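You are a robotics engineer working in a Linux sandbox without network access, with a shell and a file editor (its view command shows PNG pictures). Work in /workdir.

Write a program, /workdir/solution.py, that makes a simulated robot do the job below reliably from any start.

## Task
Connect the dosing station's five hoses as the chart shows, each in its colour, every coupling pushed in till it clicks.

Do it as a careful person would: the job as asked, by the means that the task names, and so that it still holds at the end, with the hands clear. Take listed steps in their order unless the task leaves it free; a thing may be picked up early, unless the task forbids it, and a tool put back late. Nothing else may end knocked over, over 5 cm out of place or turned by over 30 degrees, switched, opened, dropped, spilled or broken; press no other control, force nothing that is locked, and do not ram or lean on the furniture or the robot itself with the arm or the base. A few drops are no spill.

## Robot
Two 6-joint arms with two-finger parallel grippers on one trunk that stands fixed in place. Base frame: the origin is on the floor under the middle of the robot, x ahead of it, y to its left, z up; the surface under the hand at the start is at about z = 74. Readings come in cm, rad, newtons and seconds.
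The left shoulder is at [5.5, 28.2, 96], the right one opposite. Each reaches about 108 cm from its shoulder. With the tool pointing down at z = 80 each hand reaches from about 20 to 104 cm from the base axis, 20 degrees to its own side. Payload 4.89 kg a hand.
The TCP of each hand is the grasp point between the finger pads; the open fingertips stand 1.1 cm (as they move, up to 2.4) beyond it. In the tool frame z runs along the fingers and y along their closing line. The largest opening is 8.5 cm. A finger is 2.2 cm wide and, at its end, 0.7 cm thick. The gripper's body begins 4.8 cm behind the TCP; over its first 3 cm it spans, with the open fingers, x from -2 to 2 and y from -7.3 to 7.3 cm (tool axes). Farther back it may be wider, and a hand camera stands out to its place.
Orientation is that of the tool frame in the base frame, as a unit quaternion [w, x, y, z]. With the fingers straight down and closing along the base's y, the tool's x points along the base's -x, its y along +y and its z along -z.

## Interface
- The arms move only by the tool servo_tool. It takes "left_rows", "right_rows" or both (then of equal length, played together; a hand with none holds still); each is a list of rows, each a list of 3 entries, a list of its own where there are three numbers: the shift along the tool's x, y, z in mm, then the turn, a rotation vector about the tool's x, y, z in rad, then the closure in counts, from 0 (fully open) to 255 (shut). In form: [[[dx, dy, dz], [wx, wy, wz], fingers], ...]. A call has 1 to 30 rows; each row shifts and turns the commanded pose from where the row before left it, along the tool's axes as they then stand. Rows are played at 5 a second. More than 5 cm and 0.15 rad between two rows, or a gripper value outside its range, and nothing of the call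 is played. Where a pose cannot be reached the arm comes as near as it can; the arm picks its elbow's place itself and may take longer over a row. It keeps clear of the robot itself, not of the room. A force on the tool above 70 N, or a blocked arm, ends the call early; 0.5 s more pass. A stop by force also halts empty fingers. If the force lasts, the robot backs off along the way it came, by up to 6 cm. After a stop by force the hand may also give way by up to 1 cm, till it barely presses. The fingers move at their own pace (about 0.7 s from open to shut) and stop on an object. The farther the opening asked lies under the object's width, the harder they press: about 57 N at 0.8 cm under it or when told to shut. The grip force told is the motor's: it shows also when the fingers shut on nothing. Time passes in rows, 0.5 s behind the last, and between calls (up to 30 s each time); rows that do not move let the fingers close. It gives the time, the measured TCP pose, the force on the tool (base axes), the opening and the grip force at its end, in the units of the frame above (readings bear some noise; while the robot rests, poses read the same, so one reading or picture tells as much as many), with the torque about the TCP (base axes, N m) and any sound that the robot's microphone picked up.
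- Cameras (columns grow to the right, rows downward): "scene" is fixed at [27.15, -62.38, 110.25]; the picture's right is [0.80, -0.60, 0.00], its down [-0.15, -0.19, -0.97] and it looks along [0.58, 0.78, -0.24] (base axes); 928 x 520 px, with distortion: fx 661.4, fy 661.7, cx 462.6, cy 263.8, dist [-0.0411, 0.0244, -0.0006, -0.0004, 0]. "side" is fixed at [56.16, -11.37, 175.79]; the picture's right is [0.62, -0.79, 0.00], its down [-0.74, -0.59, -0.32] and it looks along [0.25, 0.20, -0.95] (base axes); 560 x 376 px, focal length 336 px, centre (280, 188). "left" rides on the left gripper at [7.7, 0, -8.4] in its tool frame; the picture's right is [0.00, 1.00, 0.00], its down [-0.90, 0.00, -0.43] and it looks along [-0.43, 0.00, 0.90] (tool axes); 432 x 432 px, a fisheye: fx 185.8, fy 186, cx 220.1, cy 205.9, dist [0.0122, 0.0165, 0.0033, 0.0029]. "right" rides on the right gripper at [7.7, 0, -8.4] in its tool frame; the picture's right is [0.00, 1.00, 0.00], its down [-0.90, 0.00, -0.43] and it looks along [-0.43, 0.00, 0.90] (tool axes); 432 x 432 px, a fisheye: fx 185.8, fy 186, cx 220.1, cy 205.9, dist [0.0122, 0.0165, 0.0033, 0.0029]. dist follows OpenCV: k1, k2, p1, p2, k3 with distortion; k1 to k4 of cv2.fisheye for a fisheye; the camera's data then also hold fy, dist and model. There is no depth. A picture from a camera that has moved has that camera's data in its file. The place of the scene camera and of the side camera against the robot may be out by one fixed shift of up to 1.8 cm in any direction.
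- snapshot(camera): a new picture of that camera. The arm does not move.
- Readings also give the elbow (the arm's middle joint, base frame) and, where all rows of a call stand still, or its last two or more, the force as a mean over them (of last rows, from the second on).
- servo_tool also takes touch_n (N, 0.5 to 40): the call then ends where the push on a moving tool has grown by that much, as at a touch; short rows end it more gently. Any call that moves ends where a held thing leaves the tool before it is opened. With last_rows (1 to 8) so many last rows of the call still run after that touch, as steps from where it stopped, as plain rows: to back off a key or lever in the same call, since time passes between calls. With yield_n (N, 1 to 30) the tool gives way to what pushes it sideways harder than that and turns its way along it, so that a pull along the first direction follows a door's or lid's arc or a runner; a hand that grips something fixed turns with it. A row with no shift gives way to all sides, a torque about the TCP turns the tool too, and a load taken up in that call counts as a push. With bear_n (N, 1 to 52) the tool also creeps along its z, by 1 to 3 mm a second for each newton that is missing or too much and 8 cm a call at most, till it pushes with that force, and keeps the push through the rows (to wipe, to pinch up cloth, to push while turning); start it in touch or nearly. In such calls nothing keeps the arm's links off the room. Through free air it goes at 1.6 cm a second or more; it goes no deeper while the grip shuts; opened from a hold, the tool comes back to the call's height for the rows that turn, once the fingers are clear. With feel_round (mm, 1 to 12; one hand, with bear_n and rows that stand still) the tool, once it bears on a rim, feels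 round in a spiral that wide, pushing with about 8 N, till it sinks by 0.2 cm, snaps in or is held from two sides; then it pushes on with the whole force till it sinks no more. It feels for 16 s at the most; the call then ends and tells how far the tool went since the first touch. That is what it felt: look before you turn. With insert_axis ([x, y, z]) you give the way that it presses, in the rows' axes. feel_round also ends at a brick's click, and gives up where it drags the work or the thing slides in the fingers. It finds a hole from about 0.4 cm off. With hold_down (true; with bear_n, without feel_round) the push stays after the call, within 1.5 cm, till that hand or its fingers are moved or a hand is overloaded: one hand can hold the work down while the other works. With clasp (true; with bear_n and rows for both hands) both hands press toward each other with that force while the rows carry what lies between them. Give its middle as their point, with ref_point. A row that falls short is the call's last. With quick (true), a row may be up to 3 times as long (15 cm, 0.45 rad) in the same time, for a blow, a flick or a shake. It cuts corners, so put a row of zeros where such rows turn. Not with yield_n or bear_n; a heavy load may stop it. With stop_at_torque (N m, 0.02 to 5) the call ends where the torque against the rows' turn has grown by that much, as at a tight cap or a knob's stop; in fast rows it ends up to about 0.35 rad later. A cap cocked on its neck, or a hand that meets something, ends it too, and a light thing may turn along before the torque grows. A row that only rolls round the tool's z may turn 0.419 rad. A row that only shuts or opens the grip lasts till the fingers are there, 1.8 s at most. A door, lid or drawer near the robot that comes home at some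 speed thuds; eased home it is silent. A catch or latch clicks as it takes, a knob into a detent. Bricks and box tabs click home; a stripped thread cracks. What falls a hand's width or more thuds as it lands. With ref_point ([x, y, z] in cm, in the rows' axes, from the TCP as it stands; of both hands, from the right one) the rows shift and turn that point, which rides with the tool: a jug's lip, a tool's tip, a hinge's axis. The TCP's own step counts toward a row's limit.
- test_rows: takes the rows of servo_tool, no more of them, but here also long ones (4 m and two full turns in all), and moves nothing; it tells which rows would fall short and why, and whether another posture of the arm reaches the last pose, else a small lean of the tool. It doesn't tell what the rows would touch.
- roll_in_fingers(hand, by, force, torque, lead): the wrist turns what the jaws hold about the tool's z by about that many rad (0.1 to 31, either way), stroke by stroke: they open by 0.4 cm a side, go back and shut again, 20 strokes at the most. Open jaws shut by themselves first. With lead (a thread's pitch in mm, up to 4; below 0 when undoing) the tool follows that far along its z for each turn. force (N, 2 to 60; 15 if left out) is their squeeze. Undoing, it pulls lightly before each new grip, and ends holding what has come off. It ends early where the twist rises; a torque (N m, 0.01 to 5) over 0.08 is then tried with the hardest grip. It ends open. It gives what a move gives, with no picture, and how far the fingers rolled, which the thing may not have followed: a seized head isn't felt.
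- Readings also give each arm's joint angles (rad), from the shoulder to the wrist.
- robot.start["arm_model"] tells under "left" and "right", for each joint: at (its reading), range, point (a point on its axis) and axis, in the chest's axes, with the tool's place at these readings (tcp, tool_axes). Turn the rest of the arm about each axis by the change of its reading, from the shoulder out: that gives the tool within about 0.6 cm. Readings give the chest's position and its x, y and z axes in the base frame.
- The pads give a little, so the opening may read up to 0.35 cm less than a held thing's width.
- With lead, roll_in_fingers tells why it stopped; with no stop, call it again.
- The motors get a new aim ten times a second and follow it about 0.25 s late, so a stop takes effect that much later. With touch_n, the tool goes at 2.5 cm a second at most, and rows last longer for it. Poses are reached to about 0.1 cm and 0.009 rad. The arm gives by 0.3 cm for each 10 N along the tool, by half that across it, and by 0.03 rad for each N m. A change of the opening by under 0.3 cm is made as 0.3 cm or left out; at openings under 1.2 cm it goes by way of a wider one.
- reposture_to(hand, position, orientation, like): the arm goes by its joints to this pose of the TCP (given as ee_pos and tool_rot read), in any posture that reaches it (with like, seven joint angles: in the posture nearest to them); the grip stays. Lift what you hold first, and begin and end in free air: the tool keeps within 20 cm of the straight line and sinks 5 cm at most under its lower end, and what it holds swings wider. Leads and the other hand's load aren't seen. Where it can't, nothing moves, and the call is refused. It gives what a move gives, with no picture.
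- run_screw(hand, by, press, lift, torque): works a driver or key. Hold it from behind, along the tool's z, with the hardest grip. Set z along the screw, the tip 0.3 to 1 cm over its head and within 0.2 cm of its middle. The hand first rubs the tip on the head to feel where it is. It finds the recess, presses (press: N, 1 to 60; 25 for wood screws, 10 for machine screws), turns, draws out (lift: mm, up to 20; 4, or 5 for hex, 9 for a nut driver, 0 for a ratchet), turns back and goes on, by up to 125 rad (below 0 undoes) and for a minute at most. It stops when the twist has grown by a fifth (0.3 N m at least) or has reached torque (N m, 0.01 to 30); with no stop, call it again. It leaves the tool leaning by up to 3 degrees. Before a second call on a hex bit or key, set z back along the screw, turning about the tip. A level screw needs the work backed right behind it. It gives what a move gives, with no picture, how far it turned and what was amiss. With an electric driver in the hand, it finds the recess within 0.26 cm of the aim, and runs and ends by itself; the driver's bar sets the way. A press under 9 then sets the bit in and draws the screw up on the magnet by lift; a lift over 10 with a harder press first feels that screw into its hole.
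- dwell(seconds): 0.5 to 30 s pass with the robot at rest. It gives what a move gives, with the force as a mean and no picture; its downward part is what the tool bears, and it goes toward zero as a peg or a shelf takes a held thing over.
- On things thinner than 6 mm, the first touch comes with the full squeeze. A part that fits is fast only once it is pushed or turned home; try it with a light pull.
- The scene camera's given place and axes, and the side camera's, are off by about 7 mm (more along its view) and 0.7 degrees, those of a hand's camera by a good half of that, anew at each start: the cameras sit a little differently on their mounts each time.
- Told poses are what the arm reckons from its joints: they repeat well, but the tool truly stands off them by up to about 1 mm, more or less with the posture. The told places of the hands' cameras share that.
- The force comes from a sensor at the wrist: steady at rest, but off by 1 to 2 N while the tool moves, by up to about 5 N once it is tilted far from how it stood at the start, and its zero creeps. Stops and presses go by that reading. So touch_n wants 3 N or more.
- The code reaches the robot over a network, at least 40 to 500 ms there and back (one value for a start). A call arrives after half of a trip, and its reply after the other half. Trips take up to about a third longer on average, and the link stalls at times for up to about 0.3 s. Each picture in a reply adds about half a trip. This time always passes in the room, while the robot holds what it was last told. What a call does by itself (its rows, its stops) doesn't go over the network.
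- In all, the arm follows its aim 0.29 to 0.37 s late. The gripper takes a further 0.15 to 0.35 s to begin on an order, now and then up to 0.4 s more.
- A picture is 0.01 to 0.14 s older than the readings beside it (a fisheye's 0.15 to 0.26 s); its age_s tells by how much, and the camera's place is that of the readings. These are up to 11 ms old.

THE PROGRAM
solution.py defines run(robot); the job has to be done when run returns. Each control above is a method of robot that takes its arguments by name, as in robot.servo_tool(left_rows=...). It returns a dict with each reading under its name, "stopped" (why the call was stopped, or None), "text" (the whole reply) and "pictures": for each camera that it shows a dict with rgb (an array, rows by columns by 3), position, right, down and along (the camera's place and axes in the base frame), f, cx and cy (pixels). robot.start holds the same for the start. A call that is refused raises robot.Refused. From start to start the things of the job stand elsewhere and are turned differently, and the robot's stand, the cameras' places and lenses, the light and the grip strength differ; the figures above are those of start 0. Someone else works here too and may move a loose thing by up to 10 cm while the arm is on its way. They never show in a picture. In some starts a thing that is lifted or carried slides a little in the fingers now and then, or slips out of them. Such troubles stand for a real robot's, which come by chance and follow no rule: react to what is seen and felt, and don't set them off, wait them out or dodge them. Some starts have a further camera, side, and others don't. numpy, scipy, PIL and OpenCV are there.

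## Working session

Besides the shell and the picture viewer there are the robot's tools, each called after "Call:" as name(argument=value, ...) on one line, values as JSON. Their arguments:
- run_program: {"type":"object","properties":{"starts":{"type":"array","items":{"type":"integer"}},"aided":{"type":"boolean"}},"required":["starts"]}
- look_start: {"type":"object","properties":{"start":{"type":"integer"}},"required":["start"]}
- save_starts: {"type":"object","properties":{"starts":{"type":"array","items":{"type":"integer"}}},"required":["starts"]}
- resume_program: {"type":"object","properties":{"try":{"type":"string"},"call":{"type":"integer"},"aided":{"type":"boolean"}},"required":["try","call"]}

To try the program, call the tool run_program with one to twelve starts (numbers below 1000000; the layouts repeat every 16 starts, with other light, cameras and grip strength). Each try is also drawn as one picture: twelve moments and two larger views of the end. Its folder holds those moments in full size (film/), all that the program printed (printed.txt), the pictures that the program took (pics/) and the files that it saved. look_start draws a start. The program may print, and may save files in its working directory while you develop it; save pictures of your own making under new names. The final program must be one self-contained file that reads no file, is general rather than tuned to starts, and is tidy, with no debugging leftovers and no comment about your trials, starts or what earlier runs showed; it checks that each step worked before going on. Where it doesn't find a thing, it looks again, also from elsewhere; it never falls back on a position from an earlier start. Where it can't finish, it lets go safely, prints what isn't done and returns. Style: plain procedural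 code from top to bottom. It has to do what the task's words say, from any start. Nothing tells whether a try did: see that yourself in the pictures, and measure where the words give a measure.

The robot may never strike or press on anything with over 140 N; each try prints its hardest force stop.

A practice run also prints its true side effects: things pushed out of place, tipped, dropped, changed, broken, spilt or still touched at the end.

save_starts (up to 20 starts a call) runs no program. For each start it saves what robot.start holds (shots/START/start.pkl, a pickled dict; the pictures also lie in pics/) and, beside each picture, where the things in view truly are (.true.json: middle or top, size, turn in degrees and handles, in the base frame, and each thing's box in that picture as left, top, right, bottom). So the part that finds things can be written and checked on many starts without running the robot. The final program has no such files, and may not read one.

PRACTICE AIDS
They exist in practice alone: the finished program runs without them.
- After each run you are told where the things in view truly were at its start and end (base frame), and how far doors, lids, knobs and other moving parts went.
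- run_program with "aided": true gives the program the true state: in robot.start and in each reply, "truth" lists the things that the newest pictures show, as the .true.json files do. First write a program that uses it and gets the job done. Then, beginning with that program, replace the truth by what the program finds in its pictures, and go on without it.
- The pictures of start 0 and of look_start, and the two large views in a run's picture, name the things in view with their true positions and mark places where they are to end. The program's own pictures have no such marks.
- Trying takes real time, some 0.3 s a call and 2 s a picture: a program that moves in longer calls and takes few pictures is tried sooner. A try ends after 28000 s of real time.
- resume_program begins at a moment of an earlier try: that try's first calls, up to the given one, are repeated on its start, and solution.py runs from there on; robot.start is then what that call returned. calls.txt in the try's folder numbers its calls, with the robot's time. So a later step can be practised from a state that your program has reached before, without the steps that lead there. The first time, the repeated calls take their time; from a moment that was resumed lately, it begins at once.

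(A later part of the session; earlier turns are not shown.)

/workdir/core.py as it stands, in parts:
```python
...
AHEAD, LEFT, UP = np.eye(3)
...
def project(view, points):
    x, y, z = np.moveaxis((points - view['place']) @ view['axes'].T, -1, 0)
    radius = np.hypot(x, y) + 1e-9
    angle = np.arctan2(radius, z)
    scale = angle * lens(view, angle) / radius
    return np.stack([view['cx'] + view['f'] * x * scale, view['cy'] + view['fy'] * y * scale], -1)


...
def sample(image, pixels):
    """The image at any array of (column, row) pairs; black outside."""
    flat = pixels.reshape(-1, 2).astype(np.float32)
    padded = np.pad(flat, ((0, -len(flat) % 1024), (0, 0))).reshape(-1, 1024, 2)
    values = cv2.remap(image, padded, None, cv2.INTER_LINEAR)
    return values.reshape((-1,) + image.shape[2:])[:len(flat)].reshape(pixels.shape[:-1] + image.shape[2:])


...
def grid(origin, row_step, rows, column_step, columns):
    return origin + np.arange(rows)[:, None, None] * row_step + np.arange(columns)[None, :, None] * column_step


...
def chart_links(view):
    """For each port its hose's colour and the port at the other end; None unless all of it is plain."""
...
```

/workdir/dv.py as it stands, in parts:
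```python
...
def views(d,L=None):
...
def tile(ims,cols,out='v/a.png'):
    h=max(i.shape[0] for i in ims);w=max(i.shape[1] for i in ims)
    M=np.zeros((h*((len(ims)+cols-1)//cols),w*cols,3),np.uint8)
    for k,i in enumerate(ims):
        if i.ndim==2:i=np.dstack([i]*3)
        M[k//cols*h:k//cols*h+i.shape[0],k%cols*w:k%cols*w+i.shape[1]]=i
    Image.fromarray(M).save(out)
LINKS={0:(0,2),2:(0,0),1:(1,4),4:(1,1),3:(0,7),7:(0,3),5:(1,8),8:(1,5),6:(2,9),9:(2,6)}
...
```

```bash
cd /workdir && cat build.py dev_tail.py dv.py && ls runs src
```

```text
import glob,sys,re
s=''.join(open(f).read() for f in sorted(glob.glob('src/*.py')))
open('core.py','w').write(s)
if len(sys.argv)>2: s+=open(sys.argv[2]).read()
if len(sys.argv)>1: s+=open('dev_tail.py').read()
else: s=re.sub(r'(?m)^.*# DBG\n','',s)
open('solution.py','w').write(s)
compile(s,'solution.py','exec')


import pickle as _pickle, sys as _sys, traceback as _tb, time as _time
_run = run
_log = []
_jobs = []
_new_job = new_job
def new_job(robot):
    _jobs.append(_new_job(robot)); return _jobs[-1]
class _Rec:
    def __init__(self, robot):
        self._r = robot; self.start = robot.start; self.Refused = robot.Refused
    def __getattr__(self, name):
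        def call(**kw):
            f = _sys._getframe(1); stack = []
            while f and len(stack) < 7:
                stack.append(f.f_code.co_name); f = f.f_back
            r = getattr(self._r, name)(**kw)
            j = _jobs[-1] if _jobs else {}
            _log.append({'name': name, 'kw': kw, 'reply': r, 'stack': stack, 'frame': dict(j.get('frame', {})), 'mount': dict(j.get('mount', {})),
                         'plugged': _pickle.loads(_pickle.dumps(j.get('plugged')))})
            return r
        return call
_print = print
def print(*a):
    _log_print.append((len(_log), ' '.join(str(x) for x in a)))
_log_print = []
def run(robot):
    t = _time.time()
    try:
        _run(_Rec(robot))
    except Exception:
        _log_print.append((len(_log), 'CRASH ' + _tb.format_exc()[-900:]))
    _pickle.dump(_log, open('log.pkl', 'wb'))
    open('trace.txt', 'w').write('\n'.join('%d %s' % p for p in _log_print) + '\n')
    _print(_log_print[-1][1][-600:] if _log_print else '', '| real s', int(_time.time() - t))
import pickle,glob,numpy as np,cv2
from PIL import Image
import core
def log(d): return pickle.load(open(d+'/log.pkl','rb'))
def truth(e):
    t=e['reply'].get('truth',[]); return t['things'] if isinstance(t,dict) else t
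def views(d,L=None):
    out=[]
    for i,e in enumerate(L or log(d)):
        if e['name']=='snapshot':
            h=e['kw']['camera']
            v=core.mounted(e['reply']['pictures'][h],e['mount'][h],e['frame'][h]);o,R=e['frame'][h]
            v.update(hand=h,call=i+1,stack=e['stack'],plugged=e.get('plugged'),truth=[dict(t,c=R.T@(np.array(t['centre'])-o),yaw_=np.radians(t.get('yaw',0)+90)) for t in truth(e) if 'coupling' in t['name']],hoses=[t for t in truth(e) if 'hose' in t['name']])
            out.append(v)
    return out
def tile(ims,cols,out='v/a.png'):
    h=max(i.shape[0] for i in ims);w=max(i.shape[1] for i in ims)
    M=np.zeros((h*((len(ims)+cols-1)//cols),w*cols,3),np.uint8)
    for k,i in enumerate(ims):
        if i.ndim==2:i=np.dstack([i]*3)
        M[k//cols*h:k//cols*h+i.shape[0],k%cols*w:k%cols*w+i.shape[1]]=i
    Image.fromarray(M).save(out)
LINKS={0:(0,2),2:(0,0),1:(1,4),4:(1,1),3:(0,7),7:(0,3),5:(1,8),8:(1,5),6:(2,9),9:(2,6)}
def draw_table(table,cs,s=1):
    c=table['colours'];im=(np.clip(c@np.array([[.1,.4,1],[1,.35,.7],[.1,.9,.2]]),0,1)*255).astype(np.uint8)
    im=cv2.resize(im,None,fx=s,fy=s,interpolation=cv2.INTER_LINEAR)
    P=lambda p:tuple(int(round(q)) for q in (core.cells_of(np.asarray(p))+.5)*s-.5)
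    for k in cs:
        if 'way' in k:
            for q in k['way'][:len(k['way'])//2:2]: cv2.circle(im,P(q),0,(255,255,255),-1)
        cv2.line(im,P(k['tip']),P(core.nut_end(k)),(255,255,0),1)
    return im
runs:
002_start0
003_start0
004_start0
005_start0
006_start1
006_start10
006_start14
006_start6
006_start7
006_start8

src:
10_head.py
20_motion.py
30_camera.py
40_station.py
45_chart.py
50_table.py
60_close.py
```

```bash
cd /workdir && cat src/10_head.py src/20_motion.py src/30_camera.py src/40_station.py src/45_chart.py
```

```text
"""Connect the dosing station's five hoses as its chart shows.

Lengths are in cm. Once the station is found, all work is done in its frame: the origin is
on the table under the row of ports, x points into the station, y to the left, z up.
"""
import itertools

import cv2
import numpy as np
from scipy import ndimage
from scipy.optimize import least_squares
from scipy.spatial.transform import Rotation

HANDS = ('left', 'right')
SIDE = {'left': 1, 'right': -1}
COLOURS = ('blue', 'pink', 'green')
AHEAD, LEFT, UP = np.eye(3)

# The station: its ports from left to right, and its bulk as (front x, right y, left y, top z).
PORT_NAMES = ('DETERGENT OUT', 'SOFTENER OUT', 'A IN', 'A OUT', 'B IN', 'B OUT',
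              'MANIFOLD 1', 'MANIFOLD 2', 'MANIFOLD 3', 'WATER')
PORTS = np.array([[0, y, 4] for y in (34, 24, 13.5, 8, 1.5, -4, -12.5, -18, -23.5, -32.5)], float)
BULK = ((0, 20, 38, 15), (1.5, 20, 38, 17.5), (0, -7, 17, 13.5), (-1.1, 7.9, 13.6, 13),
        (-1.1, -4.1, 1.6, 13), (0, -36, -7, 8.8), (2.5, -36, -7, 14))
TABLE_HEIGHT = 74

# A coupling, from its tip backward: white stem, coloured sleeve, black nut, then the hose.
STEM, SLEEVE, NUT = 1.6, 2.6, 0.8
STEM_RADIUS, SLEEVE_RADIUS, NUT_RADIUS, HOSE_RADIUS = 0.4, 0.9, 0.48, 0.3
HOSE_LENGTH = 40

# The grasp: the tool leans back so that its body clears the station while the stem goes in.
LEAN = np.radians(25)
TIP_AHEAD, TCP_ABOVE = 4.1, 1.85
FINGER_REACH = 2.4
TRAVEL_HEIGHT = 21


# ---------------------------------------------------------------- moving

def turn_about_z(angle):
    return Rotation.from_rotvec(angle * UP).as_matrix()


def heading(yaw, pitch=0.0):
    return np.array([np.cos(yaw) * np.cos(pitch), np.sin(yaw) * np.cos(pitch), np.sin(pitch)])


def wrap(angle):
    return (angle + np.pi) % (2 * np.pi) - np.pi


def tool_axes(yaw, lean):
    """The fingers point down and by `lean` ahead; the camera is behind them."""
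    return turn_about_z(yaw) @ Rotation.from_rotvec(-lean * LEFT).as_matrix() @ np.diag([-1.0, 1.0, -1.0])


def counts(opening):
    return int(np.clip(round(np.interp(opening, (0, 5.24, 8.5), (254, 100, 0))), 0, 255))


def told_pose(job, hand):
    w, x, y, z = job['reading'][hand + '_tool_rot']
    return np.array(job['reading'][hand + '_ee_pos'], float), Rotation.from_quat([x, y, z, w]).as_matrix()


def to_station(job, hand, place, axes):
    origin, turn = job['frame'][hand]
    return turn.T @ (place - origin), turn.T @ axes


def to_base(job, hand, place, axes):
    origin, turn = job['frame'][hand]
    return origin + turn @ place, turn @ axes


def pose(job, hand):
    return to_station(job, hand, *told_pose(job, hand))


def aim(job, hand):
    return to_station(job, hand, *job['aim'][hand])


def force(job, hand):
    return job['frame'][hand][1].T @ np.array(job['reading'][hand + '_ft_force'], float)


def rows_between(start, end, closure, step, turn=0.13):
    (p0, r0), (p1, r1) = start, end
    twist = Rotation.from_matrix(r0.T @ r1).as_rotvec()
    n = int(max(1, np.ceil(np.linalg.norm(p1 - p0) / step), np.ceil(np.linalg.norm(twist) / turn)))
    return [[((r0 @ Rotation.from_rotvec(twist * i / n).as_matrix()).T @ (p1 - p0) * 10 / n).tolist(),
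             (twist / n).tolist(), closure] for i in range(n)]


def move(job, hand, *poses, opening=None, step=4.0, rest=0, touch=None):
    """Lead the TCP in straight lines through the poses; tells whether it arrived unstopped."""
    if opening is not None:
        job['closure'][hand] = counts(opening)
    closure = job['closure'][hand]
    way = [job['aim'][hand]] + [to_base(job, hand, np.array(p, float), r) for p, r in poses]
    rows = [row for a, b in zip(way, way[1:]) for row in rows_between(a, b, closure, step)]
    rows += [[[0, 0, 0], [0, 0, 0], closure]] * rest
    options = {'touch_n': touch} if touch else {}
    job['heard'] = ''
    for first in range(0, len(rows), 30):
        reply = job['robot'].servo_tool(**{hand + '_rows': rows[first:first + 30]}, **options)
        job['reading'] = reply
        job['heard'] += ' '.join(line for line in reply['text'].splitlines() if line.startswith('heard'))
        if reply['stopped']:
            break
    place, axes = told_pose(job, hand)
    arrived = not reply['stopped'] and np.linalg.norm(place - way[-1][0]) < 1.5
    if arrived:
        job['aim'][hand] = way[-1]
    elif len(way) == 2 and "on the row's line" in (reply['stopped'] or ''):
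        line = way[1][0] - way[0][0]
        job['aim'][hand] = way[0][0] + line * ((place - way[0][0]) @ line) / (line @ line), way[1][1]
    else:
        job['aim'][hand] = place, axes
    return arrived


def shift(job, hand, by, **options):
    place, axes = aim(job, hand)
    return move(job, hand, (place + by, axes), **options)


def set_opening(job, hand, opening):
    move(job, hand, opening=opening, rest=2)
    return job['reading'][hand + '_width']


def settle(job, hand):
    """Take out what lies between the pose asked for and the pose reached."""
    wanted = aim(job, hand)
    place, axes = pose(job, hand)
    if np.linalg.norm(place - wanted[0]) > 0.09 or Rotation.from_matrix(axes.T @ wanted[1]).magnitude() > 0.014:
        job['aim'][hand] = told_pose(job, hand)
        move(job, hand, wanted, rest=1)


# ---------------------------------------------------------------- the hand cameras

def mounted(picture, mount, frame):
    """A picture with its camera's true place and axes in the station's frame."""
    origin, turn = frame
    told = np.array([picture['right'], picture['down'], picture['along']], float)
    axes = Rotation.from_rotvec(mount[3:]).as_matrix() @ told @ turn
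    return dict(picture, place=turn.T @ (picture['position'] + mount[:3] @ told - origin), axes=axes)


def look(job, hand):
    picture = job['robot'].snapshot(camera=hand)['pictures'][hand]
    return mounted(picture, job['mount'][hand], job['frame'][hand])


def lens(view, angle):
    k, square = view['dist'], angle * angle
    return 1 + square * (k[0] + square * (k[1] + square * (k[2] + square * k[3])))


def project(view, points):
    x, y, z = np.moveaxis((points - view['place']) @ view['axes'].T, -1, 0)
    radius = np.hypot(x, y) + 1e-9
    angle = np.arctan2(radius, z)
    scale = angle * lens(view, angle) / radius
    return np.stack([view['cx'] + view['f'] * x * scale, view['cy'] + view['fy'] * y * scale], -1)


def rays(view, pixels):
    x, y = (pixels[..., 0] - view['cx']) / view['f'], (pixels[..., 1] - view['cy']) / view['fy']
    radius = np.hypot(x, y) + 1e-9
    angle = radius
    for _ in range(8):
        angle = radius / lens(view, angle)
    scale = np.sin(angle) / radius
    return np.stack([x * scale, y * scale, np.cos(angle)], -1) @ view['axes']


def sample(image, pixels):
    """The image at any array of (column, row) pairs; black outside."""
    flat = pixels.reshape(-1, 2).astype(np.float32)
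    padded = np.pad(flat, ((0, -len(flat) % 1024), (0, 0))).reshape(-1, 1024, 2)
    values = cv2.remap(image, padded, None, cv2.INTER_LINEAR)
    return values.reshape((-1,) + image.shape[2:])[:len(flat)].reshape(pixels.shape[:-1] + image.shape[2:])


def in_sight(view, points):
    """Whether points are well inside the lens's circle and short of the fingers."""
    direction = (points - view['place']) @ view['axes'].T
    direction /= np.linalg.norm(direction, axis=-1, keepdims=True)
    return (direction[..., 2] > 0.47) & (direction[..., 1] < 0.14)


def grid(origin, row_step, rows, column_step, columns):
    return origin + np.arange(rows)[:, None, None] * row_step + np.arange(columns)[None, :, None] * column_step


# ---------------------------------------------------------------- finding the station

def port_likeness(view, points, spokes, inner, outer):
    """How much a black disc in a lighter rim shows at each point of an upright face."""
    shade = np.log(view['rgb'].max(-1).astype(np.float32) + 25)
    angles = np.arange(spokes) * 2 * np.pi / spokes
    ring = np.stack([0 * angles, np.cos(angles), np.sin(angles)], -1)
    rise = (sample(shade, project(view, points[..., None, :] + outer * ring))
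            - sample(shade, project(view, points[..., None, :] + inner * ring)))
    return (rise.mean(-1) - 0.5 * rise.std(-1)) * in_sight(view, points)


def search_station(view):
    """The frame in which the row of ports fits a picture best, and how well it fits."""
    step, corner = 0.25, np.array([64.0, -70.0, TABLE_HEIGHT + PORTS[0, 2]])
    likeness = port_likeness(view, grid(corner, step * AHEAD, 160, step * LEFT, 560), 8, 0.45, 1.35)
    likeness = ndimage.maximum_filter(np.clip(likeness, 0, 0.5), 2)
    best = (-1, None)
    for yaw in np.radians(np.arange(-15, 15.1, 0.5)):
        offsets = np.round(PORTS @ turn_about_z(yaw).T / step)[:, :2]
        total = sum(ndimage.shift(likeness, -offset, order=0) for offset in offsets)
        if total.max() > best[0]:
            row, column = np.unravel_index(total.argmax(), total.shape)
            best = total.max(), (corner + [row * step, column * step, -PORTS[0, 2]], turn_about_z(yaw))
    return best


def sight_ports(view, reach):
    """The pixels of the ports that show clearly within `reach` of where they are expected."""
    step = reach / 12
    found = []
    for index, port in enumerate(PORTS):
        towards = port - view['place']
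        distance = np.linalg.norm(towards)
        if distance > 38 or towards[0] < 0.5 * distance or not in_sight(view, port - [0, 0, -1.2]):
            continue
        places = grid(port - reach * (LEFT + UP), step * LEFT, 25, step * UP, 25)
        likeness = port_likeness(view, places, 24, 0.72, 1.08)
        row, column = np.unravel_index(likeness.argmax(), likeness.shape)
        if likeness.max() > 0.12 and 0 < row < 24 and 0 < column < 24:
            weight = np.clip(likeness - 0.7 * likeness.max(), 0, None)
            found.append((index, project(view, np.tensordot(weight, places) / weight.sum())))
    return found


def fit_mount(pictures, mount, frame):
    """Fit how the camera sits on the hand and where the station stands to the ports in the pictures."""
    def unpack(values):
        return values[:6], (values[6:9], turn_about_z(values[9]))

    def misses(values):
        views = [mounted(picture, *unpack(values)) for picture in pictures]
        pixels = [project(views[k], PORTS[index]) - pixel for k, index, pixel in sightings]
        return np.concatenate(pixels + [values[:3] * 0.2, values[3:6] * 10, [(values[8] - TABLE_HEIGHT) * 1.5]])

    values = np.r_[mount, frame[0], np.arctan2(frame[1][1, 0], frame[1][0, 0])]
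    for reach in (1.8, 0.7, 0.45):
        sightings = [(k, index, pixel) for k, picture in enumerate(pictures)
                     for index, pixel in sight_ports(mounted(picture, *unpack(values)), reach)]
        if len(sightings) < 3 * len(pictures):
            return None
        fit = least_squares(misses, values, loss='soft_l1', f_scale=0.3, x_scale='jac')
        values = fit.x
    return unpack(values) if np.median(np.abs(fit.fun)) < 0.4 else None


def find_station(job):
    """Look for the row of ports from well back, with either hand and from several places."""
    for x, y in ((58, 20), (62, 12), (52, 28)):
        for hand in HANDS:
            make_way(job, hand)
            stand = np.array([x, SIDE[hand] * y, TABLE_HEIGHT + 20]), tool_axes(-SIDE[hand] * 0.25, np.radians(42))
            move(job, hand, stand, opening=8.5, rest=2)
            score, frame = search_station(look(job, hand))
            print('search', score, frame[0])  # DBG
            if score > 3.6:
                job['frame'] = {'left': frame, 'right': frame}
                return True
    return False


def calibrate(job, hand):
    """View the ports from several sides to learn how the camera truly sits on the hand."""
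    stands = ((-11, 14, 15, 0, 58), (-9, 22, 12, -38, 35), (-6.5, 15, 13, 0, 22),
              (-9, 9, 12, 38, 35), (-9, 12, 9, 0, 45))
    pictures = []
    make_way(job, hand)
    for aside in (0, 4):
        for x, y, z, yaw, lean in stands:
            place = np.array([x, SIDE[hand] * (y + aside), z])
            move(job, hand, (place, tool_axes(np.radians(SIDE[hand] * yaw), np.radians(lean))), rest=2)
            pictures.append(look(job, hand))
        fit = fit_mount(pictures, job['mount'][hand], job['frame'][hand])
        if fit:
            job['mount'][hand], job['frame'][hand] = fit
            return True
    return False


def park(job, hand):
    """Take the hand up, back and out to its own side."""
    place, axes = job['aim'][hand]
    height = TABLE_HEIGHT + TRAVEL_HEIGHT + 5
    way = [(np.r_[place[:2], max(place[2], height - 5)], axes)] if place[2] < height - 6 else []
    way.append((np.array([52, SIDE[hand] * 44, height]), tool_axes(0, 0)))
    move(job, hand, *[to_station(job, hand, *p) for p in way])
    job['parked'].add(hand)


def new_job(robot):
    job = {'robot': robot, 'reading': robot.start, 'heard': '', 'parked': set(),
           'frame': {hand: (np.zeros(3), np.eye(3)) for hand in HANDS},
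           'mount': {hand: np.zeros(6) for hand in HANDS}, 'closure': {hand: 0 for hand in HANDS}}
    job['aim'] = {hand: told_pose(job, hand) for hand in HANDS}
    return job


def make_way(job, hand):
    """Park the other hand, so that this one can work."""
    other = HANDS[hand == 'left']
    if other not in job['parked']:
        park(job, other)
    job['parked'].discard(hand)


# ---------------------------------------------------------------- reading the chart

def chart_links(view):
    """For each port its hose's colour and the port at the other end; None unless all of it is plain."""
    rgb = sample(view['rgb'], project(view, grid(np.array([24.0, 42, 50]), -0.15 * UP, 250, -0.15 * LEFT, 560)))
    chroma, light = chroma_of(rgb), rgb.max(-1)
    middle = np.s_[90:170, 190:370]
    paper = np.median(chroma[middle], (0, 1))
    plain = (np.linalg.norm(chroma - paper, axis=-1) < 0.12) & (light > 0.7 * np.median(light[middle]))
    plain = ndimage.binary_opening(ndimage.binary_closing(plain, np.ones((9, 9))), np.ones((15, 15)))
    patches = ndimage.label(plain)[0]
    board = ndimage.binary_fill_holes(patches == np.bincount(patches[middle].ravel(), minlength=2)[1:].argmax() + 1)
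    shares = colour_shares(chroma - paper)
    ink = (shares > 0.3) & ndimage.binary_erosion(board, iterations=4)[..., None]
    upright = ndimage.binary_opening(ink, np.ones((9, 1, 1)))
    rows = [row for row in range(len(ink)) if ndimage.label(upright[row].any(-1))[1] == len(PORTS)]
    if not rows:
        return None
    top = rows[min(3, len(rows) - 1)]
    runs = ndimage.label(upright[top].any(-1))[0]
    corners = []
    for port in range(len(PORTS)):
        colour = shares[top, runs == port + 1].sum(0).argmax()
        row, column, gap = top, np.flatnonzero(runs == port + 1).mean(), 0
        while gap < 16 and row + 1 < len(ink):
            row += 1
            near = np.arange(max(0, round(column) - 6), min(ink.shape[1], round(column) + 7))
            line = near[ink[row, near, colour]]
            gap = 0 if len(line) else gap + 1
            if 0 < len(line) < 8:
                column += 0.3 * (line.mean() - column)
        corners.append((colour, np.array([column, row - gap - 2])))
    links = {}
    for a, b in sorted(itertools.combinations(range(len(PORTS)), 2), key=lambda pair: pair[1] - pair[0]):
        (colour, start), (other, end) = corners[a], corners[b]
        line = ndimage.binary_dilation(ink[..., colour], iterations=3).astype(np.float32)
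        if colour == other and not {a, b} & set(links) and sample(line, np.linspace(start, end, 60)).mean() > 0.8:
            links[a], links[b] = (int(colour), b), (int(colour), a)
    return links if len(links) == len(PORTS) else None


def read_chart(job):
    for x, y, z in ((-12, 5, 32), (-7, 2, 34), (-16, 9, 30), (-10, 0, 28)):
        for hand in HANDS[::-1]:
            make_way(job, hand)
            move(job, hand, (np.array([x, SIDE[hand] * y, z]), tool_axes(0, np.radians(78))), rest=2)
            links = chart_links(look(job, hand))
            if links:
                return links
    return None
```

```bash
cd /workdir && cat src/50_table.py src/60_close.py; cat exp1.py; cat t1.py
```

```text
# ---------------------------------------------------------------- seeing the hoses

HUES = np.array([[-0.6, 0.8], [0.99, -0.12], [-0.96, -0.28]])
VIVID = np.array([0.7, 0.36, 0.42])
CELL, MAP_ROWS, MAP_COLUMNS = 0.2, 235, 600
MAP_CORNER = np.array([-0.3, 60.0, 0.0])
LEVELS = (0.3, 0.9, 1.5, 2.2, 2.9, 3.6)


def chroma_of(rgb):
    red, green, blue = np.moveaxis(np.log(rgb.astype(np.float32) + 12), -1, 0)
    return np.stack([red - green, blue - (red + green) / 2], -1)


def colour_shares(chroma):
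    """How clearly blue, pink and green each chroma is, from 0 to 1."""
    along, across = chroma @ HUES.T, np.abs(chroma @ np.array([-HUES[:, 1], HUES[:, 0]]))
    return np.clip((along - 0.8 * across - 0.03) / VIVID, 0, 1).astype(np.float32)


def add_colours(view):
    """Give a view its colour shares and its darkness, both against the grey of the table."""
    rows, columns = view['rgb'].shape[:2]
    direction = rays(view, np.stack(np.meshgrid(np.arange(columns), np.arange(rows)), -1).astype(float))
    on_table = view['place'] + direction * (view['place'][2] / np.clip(-direction[..., 2:], 1e-3, None))
    table = (on_table[..., 0] < -0.5) & (on_table[..., 0] > -42) & in_sight(view, view['place'] + direction)
    chroma, light = chroma_of(view['rgb']), view['rgb'].max(-1).astype(np.float32)
    both = np.dstack([chroma, light])
    usual = np.median(both[table], 0) if table.any() else np.array([0, 0, 128])
    ground = np.broadcast_to(usual, both.shape)
    for tolerance in (0.25, 0.13):
        plain = (table & (np.linalg.norm(chroma - ground[..., :2], axis=-1) < tolerance)).astype(np.float32)
        ground = ((cv2.GaussianBlur(both * plain[..., None], (0, 0), 11) + 0.01 * usual)
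                  / (cv2.GaussianBlur(plain, (0, 0), 11)[..., None] + 0.01))
    view['table'] = (on_table[..., 0] < -0.2) & (direction[..., 2] < 0)
    view['colours'] = colour_shares(chroma - ground[..., :2])
    view['dark'] = np.clip((0.75 - light / ground[..., 2]) / 0.45, 0, 1).astype(np.float32)
    return view


def cells_of(points):
    """The map's (column, row) under points."""
    return (MAP_CORNER[1::-1] - points[..., 1::-1]) / CELL


def map_table(views):
    """Top views of the table: where the cameras agree on a colour at some height, and at a sleeve's height."""
    layers = []
    for level in LEVELS:
        points = grid(MAP_CORNER + level * UP, -CELL * AHEAD, MAP_ROWS, -CELL * LEFT, MAP_COLUMNS)
        total, logs, weights = 0, 0, 1e-6
        for view in views:
            aside = np.linalg.norm(points[..., :2] - view['place'][:2], axis=-1)
            weight = (in_sight(view, points) / (1 + (aside / 24) ** 4) ** 2).astype(np.float32)[..., None]
            seen = sample(np.dstack([view['colours'], view['dark']]) * view['table'][..., None], project(view, points))
            total, logs, weights = total + weight * seen, logs + weight * np.log(seen + 0.1), weights + weight
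        likely = (weights > 1e-4) * np.clip(1 - 0.06 * level - 0.02 * max(0, level - 1.5) * (-points[..., :1] - 14).clip(0), 0, 1)
        layers.append((np.exp(logs / weights) - 0.1)[..., :3] * likely)
        if level == SLEEVE_RADIUS:
            sleeve_level = total / weights
    return {'colours': np.clip(np.max(layers, 0), 0, 1).astype(np.float32), 'sleeves': sleeve_level, 'views': views}


def coupling_stencils(yaw):
    """Weights round a sleeve's middle, for its own colour and for darkness."""
    offsets = grid(19 * CELL * (AHEAD + LEFT), -CELL * AHEAD, 39, -CELL * LEFT, 39)
    along, across = offsets @ heading(yaw), np.abs(offsets @ heading(yaw + np.pi / 2))

    def patch(back, front, inner, outer):
        weight = np.clip(np.minimum.reduce([along - back, front - along, across - inner, outer - across]) / CELL + 0.5, 0, 1)
        return (weight / weight.sum()).astype(np.float32)

    colour = (0.4 * patch(-1.1, 1.1, -1, 0.4) + 0.6 * patch(-1.1, 1.1, 0.45, 0.8) - 0.45 * patch(-1.3, 1.3, 1.2, 1.6)
              - 0.3 * patch(1.7, 2.7, -1, 0.8) - 0.2 * patch(-2.6, -1.7, 0.6, 1.1) + 0.2 * patch(-3.4, -2.4, -1, 0.25))
    return colour, 0.3 * (patch(-2.0, -1.5, -1, 0.3) - patch(1.6, 2.6, -1, 0.3))


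def find_couplings(table, colour, count):
    """Up to `count` loose couplings of a colour, each as its tip and the way it points."""
    yaws = np.radians(np.arange(-180, 180, 7.5))
    own, dark = (np.ascontiguousarray(table['sleeves'][..., k]) for k in (colour, 3))
    own = np.minimum(own * 1.3, 1)
    scores = np.array([cv2.filter2D(own, -1, a, borderType=cv2.BORDER_CONSTANT)
                       + cv2.filter2D(dark, -1, b, borderType=cv2.BORDER_CONSTANT) for a, b in map(coupling_stencils, yaws)])
    best = scores.max(0)
    middles = grid(MAP_CORNER + SLEEVE_RADIUS * UP, -CELL * AHEAD, MAP_ROWS, -CELL * LEFT, MAP_COLUMNS)
    found = []
    while len(found) < count and best.max() > 0.5:
        row, column = np.unravel_index(best.argmax(), best.shape)
        middle, yaw = middles[row, column], yaws[scores[:, row, column].argmax()]
        found.append({'colour': colour, 'tip': middle + (SLEEVE / 2 + STEM) * heading(yaw), 'yaw': yaw, 'port': None,
                      'score': best.max()})  # DBG
        best[np.linalg.norm(middles - middle, axis=-1) < 1.7] = 0
    return found


def nut_end(coupling):
    return coupling['tip'] - (STEM + SLEEVE + NUT) * heading(coupling['yaw'])


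def trace_hose(table, start, ends):
    """Follow the hose from a coupling: the cost and the way to each of `ends`, and the best way to nowhere."""
    step, turns = 0.5, np.radians([-17, -10, -5, 0, 5, 10, 17])
    own = table['colours'][..., start['colour']]
    hose = np.maximum(cv2.GaussianBlur(np.minimum(own * 1.4, 1), (0, 0), 0.7), 0.6 * table['colours'].max(-1))
    aside = np.repeat([-0.3, 0, 0.3], 3)
    yaws = start['yaw'] + np.pi + np.tile([-0.15, 0, 0.15], 3)
    places = nut_end(start)[:2] + aside[:, None] * heading(start['yaw'] + np.pi / 2)[:2]
    costs = np.abs(aside)
    history = [(places, None)]
    arrivals = [(np.inf, 0, 0)] * (len(ends) + 1)
    for n in range(1, int((HOSE_LENGTH + 4) / step)):
        parents = np.repeat(np.arange(len(costs)), len(turns))
        turn = np.tile(turns, len(costs))
        yaws = yaws[parents] + turn
        places = places[parents] + step * np.stack([np.cos(yaws), np.sin(yaws)], -1)
        costs = costs[parents] + 1 - sample(hose, cells_of(places)) + 6 * turn ** 2
        order = np.argsort(costs)
        keys = np.round(np.c_[places / 0.3, yaws / 0.2]).astype(np.int64) @ [10 ** 8, 10 ** 4, 1]
        keep = order[np.sort(np.unique(keys[order], return_index=True)[1])[:1200]]
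        places, yaws, costs = places[keep], yaws[keep], costs[keep]
        history.append((places, parents[keep]))
        excess = n * step - HOSE_LENGTH
        if excess < -8:
            continue
        fair = costs - costs.min() * excess / (n * step) + (0.8 if excess > 0 else 0.4) * excess ** 2
        totals = [fair + 3 * ((places - nut_end(end)[:2]) ** 2).sum(-1) + 6 * wrap(yaws - end['yaw']) ** 2 for end in ends]
        for k, total in enumerate(totals + [fair]):
            arrivals[k] = min(arrivals[k], (total.min(), n, total.argmin()))
    traces = []
    for cost, n, index in arrivals:
        way = []
        for places, parents in history[n::-1]:
            way.append(places[index])
            index = None if parents is None else parents[index]
        traces.append((cost, np.array(way[::-1])))
    return traces


def pair_up(table, ends):
    """Give each coupling of one colour its hose's way and its mate; tells how sure the pairing is."""
    traces = [trace_hose(table, end, ends) for end in ends]
    options = []
    for mates in itertools.permutations(range(len(ends))):
        if all(mates[m] == k for k, m in enumerate(mates)):
            options.append((sum(traces[k][-1][0] + 14 if m == k else traces[k][m][0] for k, m in enumerate(mates)), mates))
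    options.sort()
    for k, m in enumerate(options[0][1]):
        ends[k]['mate'] = None if m == k else ends[m]
        ends[k]['way'] = traces[k][-1 if m == k else m][1]
        ends[k]['doubt'] = traces[k][-1 if m == k else m][0]
        ends[k]['sureness'] = min([cost - options[0][0] for cost, mates in options if mates[k] != m], default=99)


def find_hoses(table, links, plugged):
    """All couplings, loose or in a port, with their hoses."""
    couplings = []
    for colour in range(len(COLOURS)):
        ports = [port for port in links if links[port][0] == colour]
        ends = [{'colour': colour, 'tip': PORTS[port] + STEM * AHEAD, 'yaw': 0.0, 'port': port} for port in ports if port in plugged]
        ends += find_couplings(table, colour, len(ports) - len(ends))
        pair_up(table, ends)
        couplings += ends
    return couplings


# ---------------------------------------------------------------- a coupling seen from close by

def outline_distance(view, pixels, tip, axis, front, back, radius):
    """How far pixels lie outside the outline of a round part that spans front to back behind the tip."""
    side = np.cross(UP, axis) / np.linalg.norm(np.cross(UP, axis))
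    angles = np.arange(24)[:, None] * np.pi / 12
    rim = radius * (np.cos(angles) * side + np.sin(angles) * np.cross(axis, side))
    corners = project(view, np.vstack([tip - front * axis + rim, tip - back * axis + rim]))
    corners = corners[cv2.convexHull(corners.astype(np.float32), returnPoints=False)[:, 0]]
    edges = np.roll(corners, -1, 0) - corners
    normals = edges[:, ::-1] * [1, -1] / np.linalg.norm(edges, axis=1, keepdims=True)
    return (pixels @ normals.T - (corners * normals).sum(1)).max(1)


def cover(distance, blur):
    return 0.5 - 0.5 * np.tanh(distance / blur)


def fit_coupling(views, coupling):
    """Fit a loose coupling's sleeve to the pictures; returns the coupling and its misfit."""
    colour = coupling['colour']
    values = np.r_[coupling['tip'], coupling['yaw'], 0, 0]

    def misses(values):
        tip, axis = values[:3], heading(*values[3:5])
        out = []
        for view, pixels, seen, weight in patches:
            sleeve = cover(outline_distance(view, pixels, tip, axis, STEM, STEM + SLEEVE, SLEEVE_RADIUS) - values[5], blur)
            nut = cover(outline_distance(view, pixels, tip, axis, STEM + SLEEVE, STEM + SLEEVE + NUT, NUT_RADIUS), blur)
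            out.append((sleeve * (1 - nut) - seen) * weight)
        return np.concatenate(out + [[values[4] * 6, values[5] * 1.5, (values[2] - values[4] * STEM - SLEEVE_RADIUS) * 0.7]])

    for blur, margin in ((4.0, 12), (2.0, 7), (1.2, 4)):
        tip, axis = values[:3], heading(*values[3:5])
        patches = []
        for view in views:
            around = np.round(project(view, tip - 3 * axis)) + np.stack(np.mgrid[-45:46, -45:46], -1).reshape(-1, 2)
            distance = outline_distance(view, around, tip, axis, STEM, STEM + SLEEVE, SLEEVE_RADIUS)
            hose = outline_distance(view, around, tip, axis, STEM + SLEEVE + NUT, STEM + SLEEVE + 4, HOSE_RADIUS)
            pixels = around[(distance < margin) & (hose > 0.5 * margin)]
            shares = sample(view['colours'], pixels)
            seen = np.clip(shares[:, colour] / max(0.8 * np.percentile(shares[:, colour], 85), 0.3), 0, 1)
            patches.append((view, pixels, seen, 1.0 * (np.delete(shares, colour, 1).max(1) < 0.3)))
        fit = least_squares(misses, values, loss='soft_l1', f_scale=0.3, x_scale=[1, 1, 1, 0.3, 0.3, 3],
                            diff_step=None, max_nfev=25)
        values = fit.x
    return dict(coupling, tip=values[:3], yaw=values[3], pitch=values[4]), np.sqrt(np.mean(fit.fun ** 2))


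def still_there(view, coupling):
    """Whether the hose lies in a view as it was traced."""
    way = coupling['way']
    points = np.concatenate([np.c_[way, np.full(len(way), level)][None] for level in LEVELS])
    shares = sample(cv2.dilate(view['colours'], np.ones((5, 5))), project(view, points))
    shown = in_sight(view, points[0])
    return shown.sum() < 10 or (shares.max((0, 2))[shown] > 0.3).mean() > 0.7
def run(robot):
    job = new_job(robot)
    park(job,'right')
    print(find_station(job), job['frame']['left'])
    for hand in HANDS:
        ok = calibrate(job, hand)
        print(hand, ok, job['mount'][hand].round(4), job['frame'][hand][0].round(2), job['frame'][hand][1][1,0].round(4))
        move(job, hand, ([-12, SIDE[hand]*8, 32], tool_axes(0, np.radians(72))), rest=2); look(job, hand)
        for y in (5, 22):
            move(job, hand, ([-10, SIDE[hand]*y, 22], tool_axes(0, 0)), rest=2); look(job, hand)
        tr = [t for t in job['reading']['truth'] if 'coupling' in t['name']] if isinstance(job['reading']['truth'], list) else [t for t in job['reading']['truth']['things'] if 'coupling' in t['name']]
        tr.sort(key=lambda t: abs(t['centre'][1] - SIDE[hand]*15))
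        for t in tr[:3]:
            yaw = np.clip(np.radians(t['yaw'] + 90), -.5, .5)
            c, _ = to_station(job, hand, np.array(t['centre']), np.eye(3))
            p = c - 2 * heading(yaw) + [0, 0, 8]
            p[0] = min(p[0], -6)
            move(job, hand, (p, tool_axes(yaw, LEAN)), opening=3.4, rest=2); look(job, hand)
        park(job, hand)
    print('ok')
from dv import *
from core import *
import time,core
for d in sorted(glob.glob('runs/006*')):
    V=views(d)
    print(d,[chart_links(V[k])==LINKS for k in (6,17)])
    vs=[add_colours(V[k]) for k in (7,8,18,19)]
    out=[]
    for k in (9,10,11,20,21,22):
        v=add_colours(V[k]);h=v['hand']
        tr=sorted(v['truth'],key=lambda t:abs(t['centre'][1]-SIDE[h]*15))[(k-9)%11]
        tip=tr['c']+2.1*heading(tr['yaw_'])
        ov=min([q for q in vs if q['hand']==h],key=lambda q:abs(q['place'][1]-tip[1]))
        t=time.time()
        c,m=fit_coupling([v,ov],{'colour':COLOURS.index(tr['name'].split()[0]),'tip':tip+[.3,-.3,0],'yaw':tr['yaw_']+.1})
        e=turn_about_z(-tr['yaw_'])@(c['tip']-tip)
        out.append('%s y%d p%d m%.2f'%((e*10).round(1),np.degrees(c['yaw']-tr['yaw_']),np.degrees(c['pitch']),m))
    print(' | '.join(out),round(time.time()-t,2))
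```

```bash
cd /workdir && mkdir -p v && python3 build.py dev exp1.py && cat > t2.py <<'E'
from dv import *
from core import *
ims=[]
for d in sorted(glob.glob('runs/006*')):
    V=views(d)
    for k in (6,17):
        v=V[k]
        rgb = sample(v['rgb'], project(v, grid(np.array([24.0, 42, 50]), -0.15 * UP, 250, -0.15 * LEFT, 560)))
        ok=chart_links(v)==LINKS
        cv2.putText(rgb,'%s %d %s'%(d[9:],k,ok),(5,20),0,.6,(255,0,0),2)
        ims.append(rgb)
tile(ims,3)
E
python3 t2.py
```

```text
(no output)
```

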